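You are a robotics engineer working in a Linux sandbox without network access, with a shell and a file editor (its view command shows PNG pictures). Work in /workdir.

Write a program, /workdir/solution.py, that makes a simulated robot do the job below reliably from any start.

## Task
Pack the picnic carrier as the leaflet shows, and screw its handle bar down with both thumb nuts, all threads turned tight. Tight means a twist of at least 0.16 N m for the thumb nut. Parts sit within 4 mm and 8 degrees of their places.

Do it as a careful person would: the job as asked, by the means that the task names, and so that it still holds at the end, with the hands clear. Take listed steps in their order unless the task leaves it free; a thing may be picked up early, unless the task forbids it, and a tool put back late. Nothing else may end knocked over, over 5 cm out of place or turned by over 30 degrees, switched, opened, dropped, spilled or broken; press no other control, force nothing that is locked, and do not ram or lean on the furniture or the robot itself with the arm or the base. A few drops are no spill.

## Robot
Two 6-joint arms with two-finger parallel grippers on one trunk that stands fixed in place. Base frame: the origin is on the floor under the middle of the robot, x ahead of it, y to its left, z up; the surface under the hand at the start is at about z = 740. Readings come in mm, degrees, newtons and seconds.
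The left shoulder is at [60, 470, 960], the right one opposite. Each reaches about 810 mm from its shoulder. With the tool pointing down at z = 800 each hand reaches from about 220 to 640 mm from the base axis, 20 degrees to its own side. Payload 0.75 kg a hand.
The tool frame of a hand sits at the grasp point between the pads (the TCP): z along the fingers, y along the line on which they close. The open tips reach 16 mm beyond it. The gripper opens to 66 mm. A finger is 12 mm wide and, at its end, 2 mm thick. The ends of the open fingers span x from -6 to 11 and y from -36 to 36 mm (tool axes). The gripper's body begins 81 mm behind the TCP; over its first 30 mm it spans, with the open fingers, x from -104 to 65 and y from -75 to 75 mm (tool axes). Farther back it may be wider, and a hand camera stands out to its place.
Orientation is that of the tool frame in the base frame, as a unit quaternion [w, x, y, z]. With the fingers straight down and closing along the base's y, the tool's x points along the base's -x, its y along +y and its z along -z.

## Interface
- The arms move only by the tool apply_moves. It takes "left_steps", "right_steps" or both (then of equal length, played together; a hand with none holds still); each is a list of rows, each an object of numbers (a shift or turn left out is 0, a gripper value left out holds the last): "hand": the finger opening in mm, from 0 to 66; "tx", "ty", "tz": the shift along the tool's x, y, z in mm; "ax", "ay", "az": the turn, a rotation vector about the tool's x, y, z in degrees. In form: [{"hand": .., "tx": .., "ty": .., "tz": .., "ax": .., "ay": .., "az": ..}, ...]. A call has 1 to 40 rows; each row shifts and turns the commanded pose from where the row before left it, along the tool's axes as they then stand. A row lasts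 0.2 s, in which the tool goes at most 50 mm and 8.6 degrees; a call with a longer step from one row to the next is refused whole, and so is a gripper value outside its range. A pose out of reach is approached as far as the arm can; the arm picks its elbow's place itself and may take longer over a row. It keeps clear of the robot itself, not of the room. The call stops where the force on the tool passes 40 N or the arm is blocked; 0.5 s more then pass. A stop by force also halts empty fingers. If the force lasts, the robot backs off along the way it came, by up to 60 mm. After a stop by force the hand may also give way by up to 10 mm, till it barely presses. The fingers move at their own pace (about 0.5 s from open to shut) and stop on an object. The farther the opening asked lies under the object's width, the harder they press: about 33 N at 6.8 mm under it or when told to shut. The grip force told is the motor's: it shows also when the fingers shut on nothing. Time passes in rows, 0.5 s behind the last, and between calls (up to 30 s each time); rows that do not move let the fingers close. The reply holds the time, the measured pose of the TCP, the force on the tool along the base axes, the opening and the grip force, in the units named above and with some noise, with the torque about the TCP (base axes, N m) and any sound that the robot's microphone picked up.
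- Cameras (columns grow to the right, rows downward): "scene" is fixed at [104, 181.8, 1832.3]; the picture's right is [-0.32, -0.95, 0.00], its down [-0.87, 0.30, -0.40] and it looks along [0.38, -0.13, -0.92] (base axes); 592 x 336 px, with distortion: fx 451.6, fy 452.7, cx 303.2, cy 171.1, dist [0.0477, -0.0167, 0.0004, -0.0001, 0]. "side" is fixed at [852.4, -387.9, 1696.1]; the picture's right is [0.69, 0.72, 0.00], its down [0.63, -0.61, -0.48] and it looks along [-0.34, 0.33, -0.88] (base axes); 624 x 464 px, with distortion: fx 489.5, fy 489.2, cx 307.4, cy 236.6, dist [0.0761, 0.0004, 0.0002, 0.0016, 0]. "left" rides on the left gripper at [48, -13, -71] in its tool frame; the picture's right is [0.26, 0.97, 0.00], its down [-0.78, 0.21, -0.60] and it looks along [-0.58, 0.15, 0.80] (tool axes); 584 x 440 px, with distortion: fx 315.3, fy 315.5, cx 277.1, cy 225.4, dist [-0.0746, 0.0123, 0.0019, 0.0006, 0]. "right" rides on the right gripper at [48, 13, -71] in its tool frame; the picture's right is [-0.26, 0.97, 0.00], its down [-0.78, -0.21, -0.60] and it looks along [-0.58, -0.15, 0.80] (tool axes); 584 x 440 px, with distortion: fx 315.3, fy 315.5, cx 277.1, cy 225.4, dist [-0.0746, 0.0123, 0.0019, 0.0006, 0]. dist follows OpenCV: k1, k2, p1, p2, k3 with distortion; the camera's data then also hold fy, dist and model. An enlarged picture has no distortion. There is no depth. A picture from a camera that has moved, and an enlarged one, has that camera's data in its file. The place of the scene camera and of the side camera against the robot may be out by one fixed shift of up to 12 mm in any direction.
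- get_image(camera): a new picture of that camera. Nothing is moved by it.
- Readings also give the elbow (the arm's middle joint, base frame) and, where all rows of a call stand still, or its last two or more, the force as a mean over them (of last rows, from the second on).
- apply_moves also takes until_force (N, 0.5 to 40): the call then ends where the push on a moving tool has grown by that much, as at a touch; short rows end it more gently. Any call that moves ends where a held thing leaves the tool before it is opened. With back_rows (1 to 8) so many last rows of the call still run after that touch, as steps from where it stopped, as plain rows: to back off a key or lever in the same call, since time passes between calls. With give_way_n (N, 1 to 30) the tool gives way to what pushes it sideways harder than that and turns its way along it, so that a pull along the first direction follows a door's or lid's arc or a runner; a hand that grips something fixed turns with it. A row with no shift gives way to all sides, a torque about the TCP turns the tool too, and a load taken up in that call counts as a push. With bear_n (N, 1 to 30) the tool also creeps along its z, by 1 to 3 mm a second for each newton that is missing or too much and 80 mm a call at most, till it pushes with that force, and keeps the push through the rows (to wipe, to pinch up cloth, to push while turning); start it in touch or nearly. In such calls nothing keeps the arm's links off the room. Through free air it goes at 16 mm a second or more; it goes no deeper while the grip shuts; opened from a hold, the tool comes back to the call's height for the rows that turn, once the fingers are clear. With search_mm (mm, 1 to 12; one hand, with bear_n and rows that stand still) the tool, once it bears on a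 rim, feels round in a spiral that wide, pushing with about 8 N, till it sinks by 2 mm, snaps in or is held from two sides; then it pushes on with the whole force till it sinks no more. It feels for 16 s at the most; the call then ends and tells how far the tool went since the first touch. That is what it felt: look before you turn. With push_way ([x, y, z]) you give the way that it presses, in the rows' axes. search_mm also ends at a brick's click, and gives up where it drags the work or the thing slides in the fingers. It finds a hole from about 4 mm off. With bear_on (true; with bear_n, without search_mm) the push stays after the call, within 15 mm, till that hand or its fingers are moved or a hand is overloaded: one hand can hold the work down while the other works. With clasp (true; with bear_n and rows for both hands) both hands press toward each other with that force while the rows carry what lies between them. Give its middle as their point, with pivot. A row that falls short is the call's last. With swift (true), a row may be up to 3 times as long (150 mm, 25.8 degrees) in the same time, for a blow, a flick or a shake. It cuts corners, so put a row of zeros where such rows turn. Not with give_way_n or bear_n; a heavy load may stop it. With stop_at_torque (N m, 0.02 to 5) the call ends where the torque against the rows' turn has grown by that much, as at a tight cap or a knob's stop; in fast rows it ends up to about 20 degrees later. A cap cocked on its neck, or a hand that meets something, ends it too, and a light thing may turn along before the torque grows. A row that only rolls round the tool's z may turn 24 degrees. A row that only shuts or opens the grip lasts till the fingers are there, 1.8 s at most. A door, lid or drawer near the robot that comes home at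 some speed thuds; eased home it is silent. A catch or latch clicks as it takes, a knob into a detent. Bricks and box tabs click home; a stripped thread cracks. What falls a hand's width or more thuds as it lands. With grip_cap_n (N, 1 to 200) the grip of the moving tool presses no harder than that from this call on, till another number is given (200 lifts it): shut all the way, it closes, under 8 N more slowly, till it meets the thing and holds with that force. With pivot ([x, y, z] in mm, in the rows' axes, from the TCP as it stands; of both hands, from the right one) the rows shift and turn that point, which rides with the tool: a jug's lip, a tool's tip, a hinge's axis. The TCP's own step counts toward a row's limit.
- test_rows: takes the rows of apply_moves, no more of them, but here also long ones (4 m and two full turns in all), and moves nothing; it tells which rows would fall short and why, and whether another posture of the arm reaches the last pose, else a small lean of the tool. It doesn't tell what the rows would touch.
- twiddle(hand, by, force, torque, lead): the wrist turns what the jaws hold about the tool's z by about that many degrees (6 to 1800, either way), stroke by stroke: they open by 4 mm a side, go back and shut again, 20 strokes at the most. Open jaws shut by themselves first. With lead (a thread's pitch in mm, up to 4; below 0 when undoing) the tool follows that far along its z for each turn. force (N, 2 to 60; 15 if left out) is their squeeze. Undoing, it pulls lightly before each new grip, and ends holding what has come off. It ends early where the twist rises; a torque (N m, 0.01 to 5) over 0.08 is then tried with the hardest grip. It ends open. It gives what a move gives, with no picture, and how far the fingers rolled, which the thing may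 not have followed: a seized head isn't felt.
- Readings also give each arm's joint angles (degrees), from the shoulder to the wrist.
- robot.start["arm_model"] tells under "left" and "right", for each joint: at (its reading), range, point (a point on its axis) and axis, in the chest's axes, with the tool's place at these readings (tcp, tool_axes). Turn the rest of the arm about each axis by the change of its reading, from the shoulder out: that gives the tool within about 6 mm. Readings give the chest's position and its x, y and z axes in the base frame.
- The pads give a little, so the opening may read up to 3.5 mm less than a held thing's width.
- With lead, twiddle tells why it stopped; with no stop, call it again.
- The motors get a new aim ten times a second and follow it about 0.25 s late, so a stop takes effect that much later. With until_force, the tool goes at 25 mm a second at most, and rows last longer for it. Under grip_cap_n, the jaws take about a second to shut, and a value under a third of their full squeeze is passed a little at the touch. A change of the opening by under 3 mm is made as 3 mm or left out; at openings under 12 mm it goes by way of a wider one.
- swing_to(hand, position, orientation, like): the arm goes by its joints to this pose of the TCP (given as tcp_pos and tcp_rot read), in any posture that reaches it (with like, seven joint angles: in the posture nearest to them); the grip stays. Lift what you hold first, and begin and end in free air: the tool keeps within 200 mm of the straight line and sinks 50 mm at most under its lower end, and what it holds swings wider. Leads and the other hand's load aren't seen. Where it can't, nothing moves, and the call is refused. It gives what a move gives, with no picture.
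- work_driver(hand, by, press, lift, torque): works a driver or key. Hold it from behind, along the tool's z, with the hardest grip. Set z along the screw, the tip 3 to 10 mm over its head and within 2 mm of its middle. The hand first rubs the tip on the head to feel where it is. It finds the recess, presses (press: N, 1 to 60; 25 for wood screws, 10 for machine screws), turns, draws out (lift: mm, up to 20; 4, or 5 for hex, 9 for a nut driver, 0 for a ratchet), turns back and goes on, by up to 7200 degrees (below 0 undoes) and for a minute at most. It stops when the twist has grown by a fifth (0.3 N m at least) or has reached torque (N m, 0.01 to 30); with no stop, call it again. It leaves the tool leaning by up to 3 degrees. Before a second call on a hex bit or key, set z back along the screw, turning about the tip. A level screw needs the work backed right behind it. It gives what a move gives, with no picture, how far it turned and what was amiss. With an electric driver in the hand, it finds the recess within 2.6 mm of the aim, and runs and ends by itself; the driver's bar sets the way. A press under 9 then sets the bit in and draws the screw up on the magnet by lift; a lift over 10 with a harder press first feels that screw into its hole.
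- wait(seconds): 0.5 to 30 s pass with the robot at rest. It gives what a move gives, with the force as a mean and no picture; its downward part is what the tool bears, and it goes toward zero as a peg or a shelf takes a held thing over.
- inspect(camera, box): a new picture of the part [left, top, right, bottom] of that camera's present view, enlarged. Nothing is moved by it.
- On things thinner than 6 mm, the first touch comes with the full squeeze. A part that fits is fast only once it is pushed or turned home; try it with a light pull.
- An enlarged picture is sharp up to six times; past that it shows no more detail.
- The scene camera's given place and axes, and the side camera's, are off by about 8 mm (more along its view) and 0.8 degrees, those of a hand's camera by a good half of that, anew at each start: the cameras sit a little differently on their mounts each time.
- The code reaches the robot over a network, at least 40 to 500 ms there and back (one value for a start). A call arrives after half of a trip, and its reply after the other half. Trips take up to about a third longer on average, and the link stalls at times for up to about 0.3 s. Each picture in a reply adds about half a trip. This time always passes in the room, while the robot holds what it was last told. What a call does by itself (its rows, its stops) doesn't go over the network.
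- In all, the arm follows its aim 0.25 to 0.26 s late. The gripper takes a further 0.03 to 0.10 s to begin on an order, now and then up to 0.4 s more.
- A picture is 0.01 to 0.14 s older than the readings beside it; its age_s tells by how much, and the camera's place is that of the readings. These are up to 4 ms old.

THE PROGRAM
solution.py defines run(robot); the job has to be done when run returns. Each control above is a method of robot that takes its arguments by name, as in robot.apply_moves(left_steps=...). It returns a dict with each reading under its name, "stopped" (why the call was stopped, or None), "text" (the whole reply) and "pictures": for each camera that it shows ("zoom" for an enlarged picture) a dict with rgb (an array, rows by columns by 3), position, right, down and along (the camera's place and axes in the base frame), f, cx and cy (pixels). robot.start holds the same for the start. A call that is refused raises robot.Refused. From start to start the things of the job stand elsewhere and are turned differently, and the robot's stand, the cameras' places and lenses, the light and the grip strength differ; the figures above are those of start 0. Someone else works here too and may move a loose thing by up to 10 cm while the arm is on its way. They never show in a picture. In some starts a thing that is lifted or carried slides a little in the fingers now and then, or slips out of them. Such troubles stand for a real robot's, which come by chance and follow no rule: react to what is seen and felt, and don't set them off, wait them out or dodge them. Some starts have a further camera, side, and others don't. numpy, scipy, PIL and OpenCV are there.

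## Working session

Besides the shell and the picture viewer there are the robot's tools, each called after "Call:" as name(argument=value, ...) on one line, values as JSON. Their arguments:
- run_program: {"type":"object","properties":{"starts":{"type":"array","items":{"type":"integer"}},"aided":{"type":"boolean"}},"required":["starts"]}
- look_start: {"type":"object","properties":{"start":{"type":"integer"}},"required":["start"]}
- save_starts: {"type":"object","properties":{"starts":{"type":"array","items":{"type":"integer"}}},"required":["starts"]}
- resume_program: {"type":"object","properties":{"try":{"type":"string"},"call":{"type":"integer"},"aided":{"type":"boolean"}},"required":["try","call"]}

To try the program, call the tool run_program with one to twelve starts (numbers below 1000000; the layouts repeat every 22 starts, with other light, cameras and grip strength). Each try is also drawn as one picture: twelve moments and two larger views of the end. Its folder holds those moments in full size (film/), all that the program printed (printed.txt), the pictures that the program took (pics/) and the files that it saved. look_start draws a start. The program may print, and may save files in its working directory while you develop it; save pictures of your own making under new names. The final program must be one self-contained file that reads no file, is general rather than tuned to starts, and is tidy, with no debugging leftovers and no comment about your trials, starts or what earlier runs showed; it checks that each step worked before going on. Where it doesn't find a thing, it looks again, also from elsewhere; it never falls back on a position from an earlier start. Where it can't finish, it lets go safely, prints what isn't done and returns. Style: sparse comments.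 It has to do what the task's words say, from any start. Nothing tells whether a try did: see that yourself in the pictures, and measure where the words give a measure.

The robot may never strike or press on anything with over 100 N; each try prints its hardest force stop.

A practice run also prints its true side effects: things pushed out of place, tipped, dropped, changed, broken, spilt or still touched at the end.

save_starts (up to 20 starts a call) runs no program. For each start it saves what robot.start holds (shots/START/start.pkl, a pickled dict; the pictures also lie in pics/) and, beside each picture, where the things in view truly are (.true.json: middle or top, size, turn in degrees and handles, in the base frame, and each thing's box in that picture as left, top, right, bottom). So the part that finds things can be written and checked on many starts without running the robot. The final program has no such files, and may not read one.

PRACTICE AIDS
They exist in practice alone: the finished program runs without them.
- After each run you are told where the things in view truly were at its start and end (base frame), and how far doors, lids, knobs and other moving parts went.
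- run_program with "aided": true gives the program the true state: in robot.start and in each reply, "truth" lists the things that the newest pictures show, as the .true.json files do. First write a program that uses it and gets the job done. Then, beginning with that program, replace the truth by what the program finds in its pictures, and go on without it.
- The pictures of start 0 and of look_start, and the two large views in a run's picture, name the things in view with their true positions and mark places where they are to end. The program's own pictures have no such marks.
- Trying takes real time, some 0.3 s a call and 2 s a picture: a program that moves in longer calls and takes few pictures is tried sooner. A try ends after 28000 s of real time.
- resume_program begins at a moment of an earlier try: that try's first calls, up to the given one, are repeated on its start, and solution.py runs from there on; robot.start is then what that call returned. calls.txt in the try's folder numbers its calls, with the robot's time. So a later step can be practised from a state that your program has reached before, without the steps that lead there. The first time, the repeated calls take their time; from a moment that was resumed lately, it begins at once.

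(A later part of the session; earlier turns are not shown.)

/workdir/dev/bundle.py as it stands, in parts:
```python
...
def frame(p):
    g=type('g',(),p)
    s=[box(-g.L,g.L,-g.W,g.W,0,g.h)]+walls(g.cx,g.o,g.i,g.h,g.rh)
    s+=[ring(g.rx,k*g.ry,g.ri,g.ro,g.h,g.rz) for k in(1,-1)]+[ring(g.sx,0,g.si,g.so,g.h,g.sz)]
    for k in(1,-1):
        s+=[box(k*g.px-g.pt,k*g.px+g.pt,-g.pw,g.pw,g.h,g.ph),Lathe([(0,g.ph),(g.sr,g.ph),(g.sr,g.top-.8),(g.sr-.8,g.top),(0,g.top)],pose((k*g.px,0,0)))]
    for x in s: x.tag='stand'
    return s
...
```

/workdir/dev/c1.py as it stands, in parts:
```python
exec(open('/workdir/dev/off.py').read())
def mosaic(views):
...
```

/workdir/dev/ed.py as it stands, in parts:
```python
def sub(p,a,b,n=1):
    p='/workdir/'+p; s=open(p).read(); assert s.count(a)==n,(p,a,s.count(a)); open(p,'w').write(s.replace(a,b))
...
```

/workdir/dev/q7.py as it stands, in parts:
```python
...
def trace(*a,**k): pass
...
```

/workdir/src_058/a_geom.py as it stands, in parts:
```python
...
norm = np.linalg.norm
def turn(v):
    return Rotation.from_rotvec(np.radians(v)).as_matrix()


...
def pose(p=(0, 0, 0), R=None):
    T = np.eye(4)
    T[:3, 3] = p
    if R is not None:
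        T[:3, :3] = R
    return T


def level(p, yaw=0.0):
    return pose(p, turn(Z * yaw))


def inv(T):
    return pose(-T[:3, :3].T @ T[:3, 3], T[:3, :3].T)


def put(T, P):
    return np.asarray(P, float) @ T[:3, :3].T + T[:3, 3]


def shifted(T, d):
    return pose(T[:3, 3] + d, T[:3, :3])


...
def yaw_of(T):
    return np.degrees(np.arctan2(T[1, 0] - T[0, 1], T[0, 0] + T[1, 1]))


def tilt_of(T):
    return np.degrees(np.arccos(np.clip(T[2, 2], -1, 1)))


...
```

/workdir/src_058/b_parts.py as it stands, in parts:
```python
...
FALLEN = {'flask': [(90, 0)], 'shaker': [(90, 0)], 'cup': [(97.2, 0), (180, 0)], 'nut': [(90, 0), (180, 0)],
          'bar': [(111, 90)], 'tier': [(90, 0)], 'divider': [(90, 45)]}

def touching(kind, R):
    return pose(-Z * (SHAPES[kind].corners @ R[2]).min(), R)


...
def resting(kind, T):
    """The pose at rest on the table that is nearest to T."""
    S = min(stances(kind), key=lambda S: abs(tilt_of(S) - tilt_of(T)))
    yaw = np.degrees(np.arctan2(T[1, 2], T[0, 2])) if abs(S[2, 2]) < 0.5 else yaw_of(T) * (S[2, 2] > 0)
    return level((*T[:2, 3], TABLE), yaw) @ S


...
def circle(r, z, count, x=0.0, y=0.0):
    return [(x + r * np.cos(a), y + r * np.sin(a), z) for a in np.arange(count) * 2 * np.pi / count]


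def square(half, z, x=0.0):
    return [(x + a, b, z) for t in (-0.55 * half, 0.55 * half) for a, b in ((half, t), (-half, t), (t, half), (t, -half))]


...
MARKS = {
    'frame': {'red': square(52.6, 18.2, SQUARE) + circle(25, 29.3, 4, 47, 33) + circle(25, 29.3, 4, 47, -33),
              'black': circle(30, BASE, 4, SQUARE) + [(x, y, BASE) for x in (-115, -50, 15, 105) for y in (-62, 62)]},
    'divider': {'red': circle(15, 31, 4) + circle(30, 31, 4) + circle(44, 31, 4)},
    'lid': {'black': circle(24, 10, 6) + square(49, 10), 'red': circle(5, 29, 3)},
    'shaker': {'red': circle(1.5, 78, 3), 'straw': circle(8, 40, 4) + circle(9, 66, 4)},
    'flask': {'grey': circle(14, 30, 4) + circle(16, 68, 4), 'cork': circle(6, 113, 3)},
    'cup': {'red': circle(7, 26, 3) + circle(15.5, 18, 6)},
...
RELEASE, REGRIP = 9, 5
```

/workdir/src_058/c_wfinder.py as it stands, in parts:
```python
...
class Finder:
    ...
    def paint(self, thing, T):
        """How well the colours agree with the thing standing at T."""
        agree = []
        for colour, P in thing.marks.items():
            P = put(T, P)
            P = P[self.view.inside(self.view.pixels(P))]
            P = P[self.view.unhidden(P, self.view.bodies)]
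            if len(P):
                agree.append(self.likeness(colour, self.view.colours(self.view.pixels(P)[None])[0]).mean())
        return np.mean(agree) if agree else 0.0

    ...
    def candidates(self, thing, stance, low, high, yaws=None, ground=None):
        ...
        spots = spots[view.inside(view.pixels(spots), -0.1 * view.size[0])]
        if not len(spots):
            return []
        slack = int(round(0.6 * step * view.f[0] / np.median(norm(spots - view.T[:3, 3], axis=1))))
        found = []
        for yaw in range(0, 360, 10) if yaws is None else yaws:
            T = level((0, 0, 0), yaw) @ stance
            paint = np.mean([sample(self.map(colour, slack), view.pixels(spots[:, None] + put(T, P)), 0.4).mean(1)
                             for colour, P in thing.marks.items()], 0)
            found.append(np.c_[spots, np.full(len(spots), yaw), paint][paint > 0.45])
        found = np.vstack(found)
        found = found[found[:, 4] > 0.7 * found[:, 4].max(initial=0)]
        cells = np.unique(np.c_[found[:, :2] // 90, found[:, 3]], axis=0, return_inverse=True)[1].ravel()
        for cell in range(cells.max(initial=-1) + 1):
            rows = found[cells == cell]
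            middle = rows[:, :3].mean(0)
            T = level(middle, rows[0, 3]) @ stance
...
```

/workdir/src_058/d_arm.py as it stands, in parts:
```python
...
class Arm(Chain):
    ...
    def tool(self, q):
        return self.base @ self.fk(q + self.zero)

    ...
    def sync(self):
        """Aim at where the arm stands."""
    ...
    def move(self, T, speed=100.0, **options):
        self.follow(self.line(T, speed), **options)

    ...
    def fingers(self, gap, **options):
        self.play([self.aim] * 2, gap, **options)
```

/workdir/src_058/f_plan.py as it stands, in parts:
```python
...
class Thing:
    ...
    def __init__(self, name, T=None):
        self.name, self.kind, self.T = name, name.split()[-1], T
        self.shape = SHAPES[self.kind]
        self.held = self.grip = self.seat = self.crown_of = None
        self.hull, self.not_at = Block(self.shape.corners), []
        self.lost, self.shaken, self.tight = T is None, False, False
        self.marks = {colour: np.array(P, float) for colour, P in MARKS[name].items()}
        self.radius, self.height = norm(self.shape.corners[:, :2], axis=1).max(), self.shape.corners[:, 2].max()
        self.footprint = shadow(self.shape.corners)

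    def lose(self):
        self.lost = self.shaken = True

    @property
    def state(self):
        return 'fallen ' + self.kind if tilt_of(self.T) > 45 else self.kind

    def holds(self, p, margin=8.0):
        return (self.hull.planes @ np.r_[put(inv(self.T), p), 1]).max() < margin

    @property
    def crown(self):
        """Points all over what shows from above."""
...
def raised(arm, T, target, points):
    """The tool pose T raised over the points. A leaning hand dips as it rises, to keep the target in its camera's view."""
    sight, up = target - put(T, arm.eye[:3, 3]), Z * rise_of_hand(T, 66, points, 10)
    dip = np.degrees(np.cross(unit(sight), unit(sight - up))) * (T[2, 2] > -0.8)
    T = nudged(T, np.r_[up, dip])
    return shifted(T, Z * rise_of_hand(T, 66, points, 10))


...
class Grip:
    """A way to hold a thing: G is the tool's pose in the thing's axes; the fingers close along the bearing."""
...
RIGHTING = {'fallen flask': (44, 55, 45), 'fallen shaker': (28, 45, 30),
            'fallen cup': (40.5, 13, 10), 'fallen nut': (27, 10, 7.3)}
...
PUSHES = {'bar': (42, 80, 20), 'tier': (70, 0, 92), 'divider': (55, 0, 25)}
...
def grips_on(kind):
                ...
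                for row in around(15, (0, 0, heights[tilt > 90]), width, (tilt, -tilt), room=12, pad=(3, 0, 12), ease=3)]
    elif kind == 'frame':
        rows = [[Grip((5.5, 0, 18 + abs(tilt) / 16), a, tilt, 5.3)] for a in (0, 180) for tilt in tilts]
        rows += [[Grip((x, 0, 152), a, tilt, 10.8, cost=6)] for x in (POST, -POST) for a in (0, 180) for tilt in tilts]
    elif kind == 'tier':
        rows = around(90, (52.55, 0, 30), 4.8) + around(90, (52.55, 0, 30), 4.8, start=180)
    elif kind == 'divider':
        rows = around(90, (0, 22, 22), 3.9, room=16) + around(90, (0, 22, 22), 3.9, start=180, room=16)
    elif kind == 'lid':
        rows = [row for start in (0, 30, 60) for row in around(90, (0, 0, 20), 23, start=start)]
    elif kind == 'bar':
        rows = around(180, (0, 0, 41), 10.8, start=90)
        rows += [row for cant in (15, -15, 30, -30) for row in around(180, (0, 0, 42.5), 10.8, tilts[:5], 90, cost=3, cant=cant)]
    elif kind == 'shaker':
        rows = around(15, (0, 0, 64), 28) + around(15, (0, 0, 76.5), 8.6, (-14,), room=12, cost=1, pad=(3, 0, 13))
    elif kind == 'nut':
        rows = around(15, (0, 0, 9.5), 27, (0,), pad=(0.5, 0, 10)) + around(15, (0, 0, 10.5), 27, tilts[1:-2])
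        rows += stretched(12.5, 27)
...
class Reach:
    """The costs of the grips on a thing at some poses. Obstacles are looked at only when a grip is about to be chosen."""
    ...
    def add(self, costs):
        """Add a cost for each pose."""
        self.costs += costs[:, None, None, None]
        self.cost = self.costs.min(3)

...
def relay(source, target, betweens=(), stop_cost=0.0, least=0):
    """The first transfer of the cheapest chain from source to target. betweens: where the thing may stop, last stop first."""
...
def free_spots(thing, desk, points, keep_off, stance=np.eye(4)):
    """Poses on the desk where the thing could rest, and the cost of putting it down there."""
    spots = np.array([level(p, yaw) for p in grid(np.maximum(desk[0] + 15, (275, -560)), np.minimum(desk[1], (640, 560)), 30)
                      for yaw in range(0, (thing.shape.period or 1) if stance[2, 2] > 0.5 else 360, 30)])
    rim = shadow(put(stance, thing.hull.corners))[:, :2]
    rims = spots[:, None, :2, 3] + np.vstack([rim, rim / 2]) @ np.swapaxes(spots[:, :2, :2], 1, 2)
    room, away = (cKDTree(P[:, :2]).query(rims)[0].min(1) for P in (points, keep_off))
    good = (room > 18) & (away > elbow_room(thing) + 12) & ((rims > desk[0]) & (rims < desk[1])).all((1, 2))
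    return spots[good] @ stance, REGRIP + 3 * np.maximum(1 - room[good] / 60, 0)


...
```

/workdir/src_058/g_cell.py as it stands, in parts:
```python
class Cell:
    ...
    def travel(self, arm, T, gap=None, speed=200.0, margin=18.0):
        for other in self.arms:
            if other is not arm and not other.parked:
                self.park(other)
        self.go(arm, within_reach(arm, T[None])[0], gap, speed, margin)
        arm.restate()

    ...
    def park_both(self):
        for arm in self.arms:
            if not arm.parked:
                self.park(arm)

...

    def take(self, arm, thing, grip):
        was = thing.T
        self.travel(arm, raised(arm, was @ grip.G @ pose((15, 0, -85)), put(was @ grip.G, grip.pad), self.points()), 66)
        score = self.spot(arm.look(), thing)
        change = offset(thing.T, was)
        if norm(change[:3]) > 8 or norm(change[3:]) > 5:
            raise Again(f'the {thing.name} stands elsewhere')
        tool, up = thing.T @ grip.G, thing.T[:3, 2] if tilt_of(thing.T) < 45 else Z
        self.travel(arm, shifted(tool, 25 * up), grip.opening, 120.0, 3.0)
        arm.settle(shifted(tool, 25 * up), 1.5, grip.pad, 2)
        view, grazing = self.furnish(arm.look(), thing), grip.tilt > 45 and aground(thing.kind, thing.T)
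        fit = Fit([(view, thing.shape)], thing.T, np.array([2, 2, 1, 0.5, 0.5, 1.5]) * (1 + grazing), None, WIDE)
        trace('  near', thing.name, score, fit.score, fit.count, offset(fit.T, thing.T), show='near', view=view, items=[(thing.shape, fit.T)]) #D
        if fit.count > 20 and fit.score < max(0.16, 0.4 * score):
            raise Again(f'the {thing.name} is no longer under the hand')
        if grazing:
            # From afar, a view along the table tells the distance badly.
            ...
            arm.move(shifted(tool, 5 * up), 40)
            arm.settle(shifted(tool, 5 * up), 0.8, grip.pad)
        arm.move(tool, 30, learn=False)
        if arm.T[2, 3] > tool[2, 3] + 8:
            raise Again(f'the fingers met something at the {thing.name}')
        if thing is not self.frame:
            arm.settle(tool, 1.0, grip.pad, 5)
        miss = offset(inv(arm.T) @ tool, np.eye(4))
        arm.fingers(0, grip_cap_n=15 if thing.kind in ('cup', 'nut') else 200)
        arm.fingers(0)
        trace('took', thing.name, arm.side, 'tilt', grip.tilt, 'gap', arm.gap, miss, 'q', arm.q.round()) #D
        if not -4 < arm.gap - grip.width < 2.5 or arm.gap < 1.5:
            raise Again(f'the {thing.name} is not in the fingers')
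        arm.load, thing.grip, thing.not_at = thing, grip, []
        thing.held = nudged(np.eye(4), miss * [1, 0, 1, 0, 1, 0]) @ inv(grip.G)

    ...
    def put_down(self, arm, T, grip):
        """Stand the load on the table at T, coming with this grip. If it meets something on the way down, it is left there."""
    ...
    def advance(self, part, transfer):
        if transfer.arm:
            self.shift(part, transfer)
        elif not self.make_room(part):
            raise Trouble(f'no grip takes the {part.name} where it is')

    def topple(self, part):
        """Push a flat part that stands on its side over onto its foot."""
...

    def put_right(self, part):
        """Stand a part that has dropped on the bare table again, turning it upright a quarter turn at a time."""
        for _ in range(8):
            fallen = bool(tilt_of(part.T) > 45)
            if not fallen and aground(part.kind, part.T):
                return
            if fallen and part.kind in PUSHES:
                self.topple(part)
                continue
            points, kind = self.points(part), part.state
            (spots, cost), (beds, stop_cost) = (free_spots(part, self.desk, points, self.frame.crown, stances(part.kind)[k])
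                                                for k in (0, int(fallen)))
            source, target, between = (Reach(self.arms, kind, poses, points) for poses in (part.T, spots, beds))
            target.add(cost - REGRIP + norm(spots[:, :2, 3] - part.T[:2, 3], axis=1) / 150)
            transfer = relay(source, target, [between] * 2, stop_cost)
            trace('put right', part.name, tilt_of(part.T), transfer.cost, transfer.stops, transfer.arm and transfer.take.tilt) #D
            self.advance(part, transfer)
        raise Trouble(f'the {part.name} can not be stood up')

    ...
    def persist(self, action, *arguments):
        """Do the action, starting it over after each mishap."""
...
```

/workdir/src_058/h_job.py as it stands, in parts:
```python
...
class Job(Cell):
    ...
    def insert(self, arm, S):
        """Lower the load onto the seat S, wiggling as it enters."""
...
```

```bash
cd /workdir && cat > /tmp/e1.py <<'E'
import sys; sys.path.insert(0,'/workdir/dev')
from ed import *
sub('src/b_parts.py',"""          'bar': [(111, 90)], 'tier': [(90, 0)], 'divider': [(90, 45)]}""","""          'bar': [(111, 90)], 'tier': [(90, 0)], 'divider': [(90, 45)], 'lid': [(180, 0)]}""")
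sub('src/b_parts.py',"else yaw_of(T) * (S[2, 2] > 0)","else yaw_of(T @ inv(S))")
sub('src/b_parts.py',"""'red': circle(5, 29, 3)},
""","""'red': circle(5, 29, 3)},
    'upturned lid': {'black': circle(6, 0, 12) + square(45, 0)},
""")
sub('src/c_wfinder.py',"thing.marks.items():","thing.marks(T):")
sub('src/c_wfinder.py',"thing.marks.items()]","thing.marks(T)]")
sub('src/f_plan.py',"""        self.marks = {colour: np.array(P, float) for colour, P in MARKS[name].items()}
""","")
sub('src/f_plan.py',"""    @property
    def state(self):""","""    def marks(self, T):
        marks = MARKS.get('upturned ' + self.name) if T[2, 2] < 0 else None
        return [(colour, np.array(P, float)) for colour, P in (marks or MARKS[self.name]).items()]

    @property
    def state(self):""")
sub('src/f_plan.py',"""    elif kind == 'lid':
        rows""","""    elif kind == 'fallen lid':
        rows = [[Grip((49.4, 0, 5), bearing, 0, 10, room=32, cant=cant, ease=9)] for bearing, cant in ((180, 90), (0, -90))]
    elif kind == 'lid':
        rows""")
sub('src/f_plan.py',"if stance[2, 2] > 0.5 else 360, 30)","if stance[2, 2] > 0.99 else 360, 30)")
sub('src/g_cell.py',"""    def take(self, arm, thing, grip):
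        was = thing.T
        self.travel(arm, raised(arm, was @ grip.G @ pose((15, 0, -85)), put(was @ grip.G, grip.pad), self.points()), 66)
""","""    def take(self, arm, thing, grip, skew=None):
        \"\"\"Given a skew, the fingers come on at an angle to the thing, which swings into the grip as it is lifted.\"\"\"
        was, G = thing.T, grip.G if skew is None else skew @ grip.G
        self.travel(arm, raised(arm, was @ G @ pose((15, 0, -85)), put(was @ G, grip.pad), self.points()), 66)
""")
sub('src/g_cell.py',"""        tool, up = thing.T @ grip.G, thing.T[:3, 2] if tilt_of(thing.T) < 45 else Z
""","""        tool = thing.T @ G
        up = -tool[:3, 2] if skew is not None else thing.T[:3, 2] if tilt_of(thing.T) < 45 else Z
""")
sub('src/g_cell.py',"""        arm.fingers(0, grip_cap_n=15 if""","""        if skew is not None:
            arm.fingers(0, grip_cap_n=8)
            trace('  skew', arm.gap) #D
            arm.move(shifted(tool, 70 * Z), 20, learn=False)
            trace('  skew', arm.gap) #D
        arm.fingers(0, grip_cap_n=15 if""")
sub('src/g_cell.py',"""    def put_right(self, part):
""","""    def turn_over(self, lid):
        \"\"\"Pinch the edge of a lid that rests on its knob, swing it round and let it go at a slant, knob uppermost.\"\"\"
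        points, pivot, choices = self.points(lid), np.array([44, 0, 14]), []
        spots, cost = free_spots(lid, self.desk, points, self.frame.crown, touching('lid', turn(Y * -45)))
        target = Reach(self.arms, lid.state, spots, points)
        target.add(3 * (cost - REGRIP) + norm(spots[:, :2, 3] - lid.T[:2, 3], axis=1) / 150)
        for yaw, angle in itertools.product(range(0, 360, 90), (0, 25, 45)):
            T, skew = lid.T @ level((0, 0, 0), yaw), pose(pivot, turn(Y * angle)) @ pose(-pivot)
            transfer = relay(Reach(self.arms, lid.state, T @ skew, points), target)
            choices.append((transfer.cost + angle / 10, transfer, T, skew))
        _, transfer, lid.T, skew = min(choices, key=lambda choice: choice[0])
        trace('turn over', np.array([c[0] for c in choices]), transfer.arm and (transfer.arm.side, transfer.T[:3, 3])) #D
        if not transfer.arm:
            return self.advance(lid, transfer)
        self.take(transfer.arm, lid, transfer.take, skew)
        self.put_down(transfer.arm, transfer.T, transfer.leave)

    def put_right(self, part):
""")
sub('src/g_cell.py',"""            if fallen and part.kind in PUSHES:
                self.topple(part)
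                continue
""","""            if fallen and part.state not in RIGHTING:
                (self.topple if part.kind in PUSHES else self.turn_over)(part)
                continue
""")
E
python3 /tmp/e1.py && cat > /tmp/x1.py <<'E'

def resume(self):
    for arm in self.arms: arm.load = None; arm.sync()
    self.arms[0].parked = False
    lid = next(p for p in self.parts if p.kind == 'lid'); lid.lose()
    self.persist(self.recover)
    self.persist(self.proceed)
    self.park_both()
E
ls runs/060_start156/cp*; sed -n 389,394p runs/060_start156/calls.txt | cut -c1-100; ./build.sh dev runs/060_start156/cp0375.pkl /tmp/x1.py; cat /tmp/c1.py | head -20; cat runs/05[3-9]*/trace.txt runs/06*/trace.txt | grep -E "^[0-9]+   nut " | awk '{print $3}' | sort -n | awk '{a[NR]=$1} END{for(i=1;i<=30;i++) printf a[i]" "; print NR, a[int(NR/20)], a[int(NR/2)]}'
```

```text
runs/060_start156/cp0056.pkl
runs/060_start156/cp0182.pkl
runs/060_start156/cp0246.pkl
runs/060_start156/cp0272.pkl
runs/060_start156/cp0328.pkl
runs/060_start156/cp0375.pkl
389 770.1 s apply_moves
390 774.1 s apply_moves
391 775.1 s swing_to
392 779.1 s apply_moves
393 779.4 s get_image
394 779.9 s inspect
exec(open('/workdir/dev/off.py').read())
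class Fake:
    Refused=KeyError
def load(run,cp=None):
    L=pickle.load(open(glob.glob(f'/workdir/runs/{run}/log.pkl')[0],'rb'))
    f=sorted(glob.glob(f'/workdir/runs/{run}/cp*.pkl')); f=f[0] if cp is None else [x for x in f if f'{cp:04d}' in x][0]
    st=pickle.load(open(f,'rb')); r=Fake(); r.start=dict(L[0][2]); return restore(r,st),L
def res(c,arm): return np.array([offset(arm.tool(q)@arm.eye@M,c.places[k]) for b,q,M,w,k in c.sights if b is arm])
if __name__=='__main__':
  job,L=load('055_start125'); c=job.calibration
  for arm in job.arms:
    print(arm.side, c.x[job.arms.index(arm)]); print(res(c,arm)); print('mount',offset(c.mounts[arm][0],np.eye(4)), np.diag(np.linalg.inv(c.mounts[arm][1]))**.5)
  arm=job.arms[1]
  for b,q,M,w,k in c.sights: print(b.side,q)
  for _ in range(10): c.solve()
  print(c.x[1]); print(res(c,arm))
  c.mounts[arm]=(np.eye(4),np.diag(1/MOUNT_DOUBT**2)); c.x[1]=0
  for _ in range(10): c.solve()
  print(c.x[1]); print(res(c,arm)); print(offset(arm.eye,arm.told_eye))
0.04 0.05 0.05 0.05 0.06 0.06 0.06 0.09 0.11 0.12 0.12 0.12 0.30 0.31 0.32 0.33 0.33 0.33 0.33 0.33 0.33 0.34 0.34 0.34 0.34 0.34 0.34 0.34 0.34 0.35 641 0.35 0.46
```

Call:
resume_program(try="060_start156", call=391, aided=true)

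```text
start 156: the program ran to its end; ended at 1098 s after 164 calls; force stops 0; side effects: none; picture: runs/061_start156/film.png
truly, at the start (base frame, mm): carrier frame middle [558.0, -47.0, 836.0], turned -75.0 degrees; green tier middle [567.0, 411.0, 763.0], turned -151.0 degrees; white tier middle [347.0, 415.0, 763.0], turned -121.0 degrees; pink tier middle [578.0, 245.0, 763.0], turned -117.0 degrees; cross divider middle [339.0, -54.0, 755.0], turned 126.0 degrees; tier lid middle [340.0, 123.0, 754.0], turned 149.0 degrees; sake flask middle [362.0, -381.0, 798.0], turned -117.0 degrees; sake cup middle [554.0, -357.0, 754.0], turned -96.0 degrees; sake flask middle [556.0, -270.0, 798.0], turned 98.0 degrees; sake cup middle [739.0, -293.0, 754.0], turned -169.0 degrees; spice shaker middle [291.0, -349.0, 780.0], turned 46.0 degrees; handle bar middle [440.0, -533.0, 765.0], turned -152.0 degrees; thumb nut middle [359.0, -216.0, 748.0], turned 91.0 degrees; thumb nut middle [410.0, -166.0, 748.0], turned -168.0 degrees
truly, at the end (base frame, mm): carrier frame middle [390.0, -106.0, 836.0], turned -30.0 degrees; green tier middle [350.0, -83.0, 778.0], turned 60.0 degrees; white tier middle [350.0, -83.0, 820.0], turned 60.0 degrees; pink tier middle [349.0, -83.0, 862.0], turned 150.0 degrees; cross divider middle [349.0, -84.0, 778.0], turned 60.0 degrees; tier lid middle [349.0, -82.0, 895.0], turned 60.0 degrees; sake flask middle [362.0, -381.0, 798.0], turned -117.0 degrees; sake cup middle [554.0, -357.0, 754.0], turned -96.0 degrees; sake flask middle [556.0, -270.0, 798.0], turned 98.0 degrees; sake cup middle [456.0, -324.0, 754.0], turned -64.0 degrees; spice shaker middle [291.0, -349.0, 780.0], turned 46.0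 degrees; handle bar middle [440.0, -533.0, 765.0], turned -152.0 degrees; thumb nut middle [574.0, -564.0, 748.0], turned -14.0 degrees; thumb nut middle [453.0, -415.0, 748.0], turned 147.0 degrees
Starting the step over: the lid slipped from the hand.
FINISHED real 360
RSS 210 calls 165 time 1097.4
END ['shaker', 'flask', 'flask', 'cup', 'cup', 'bar', 'nut', 'nut']
```

```bash
cd /workdir; ls; ls runs | tail -20; grep -nE "turn over|skew|took|slip|again|Again" runs/061_start156/trace.txt | head -50; cat runs/061_start156/printed.txt
```

```text
build.sh
dev
final_054.py
final_058.py
lay.py
mont.py
pics
runs
shots
solution.py
src
src_032
src_037
src_040
src_043
src_047
src_053
src_054
src_058
start0
059_start148
059_start149
059_start150
059_start151
059_start152
059_start153
059_start154
060_start155
060_start156
060_start157
060_start158
060_start159
060_start160
060_start161
060_start162
060_start163
060_start164
060_start165
060_start166
061_start156
8:403 turn over [ inf  inf  inf  inf  inf  inf  inf  inf 5.69  inf  inf  inf] ('left', array([342.79, 190.  , 775.99]))
11:412   skew 24.70
12:413   skew 11.80
13:415 took lid left tilt 90.00 gap 11.40 [-0.81  0.54 -0.66 -0.06 -0.12  0.05] q [-34.  66.  43. -29. 107.  49.]
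28:454 took lid left tilt 20.00 gap 22.30 [ 0.92 -0.64 -0.18 -0.14  0.18 -0.36] q [-35.  41.  99. -32.  43. 106.]
30:455 AGAIN the lid slipped from the hand
49:507 took lid left tilt 20.00 gap 22.30 [ 0.72 -0.03  0.13 -0.09 -0.01  0.09] q [-38.  46.  89. -31.  44.  96.]
Starting the step over: the lid slipped from the hand.
FINISHED real 360
RSS 210 calls 165 time 1097.4
END ['shaker', 'flask', 'flask', 'cup', 'cup', 'bar', 'nut', 'nut']
```

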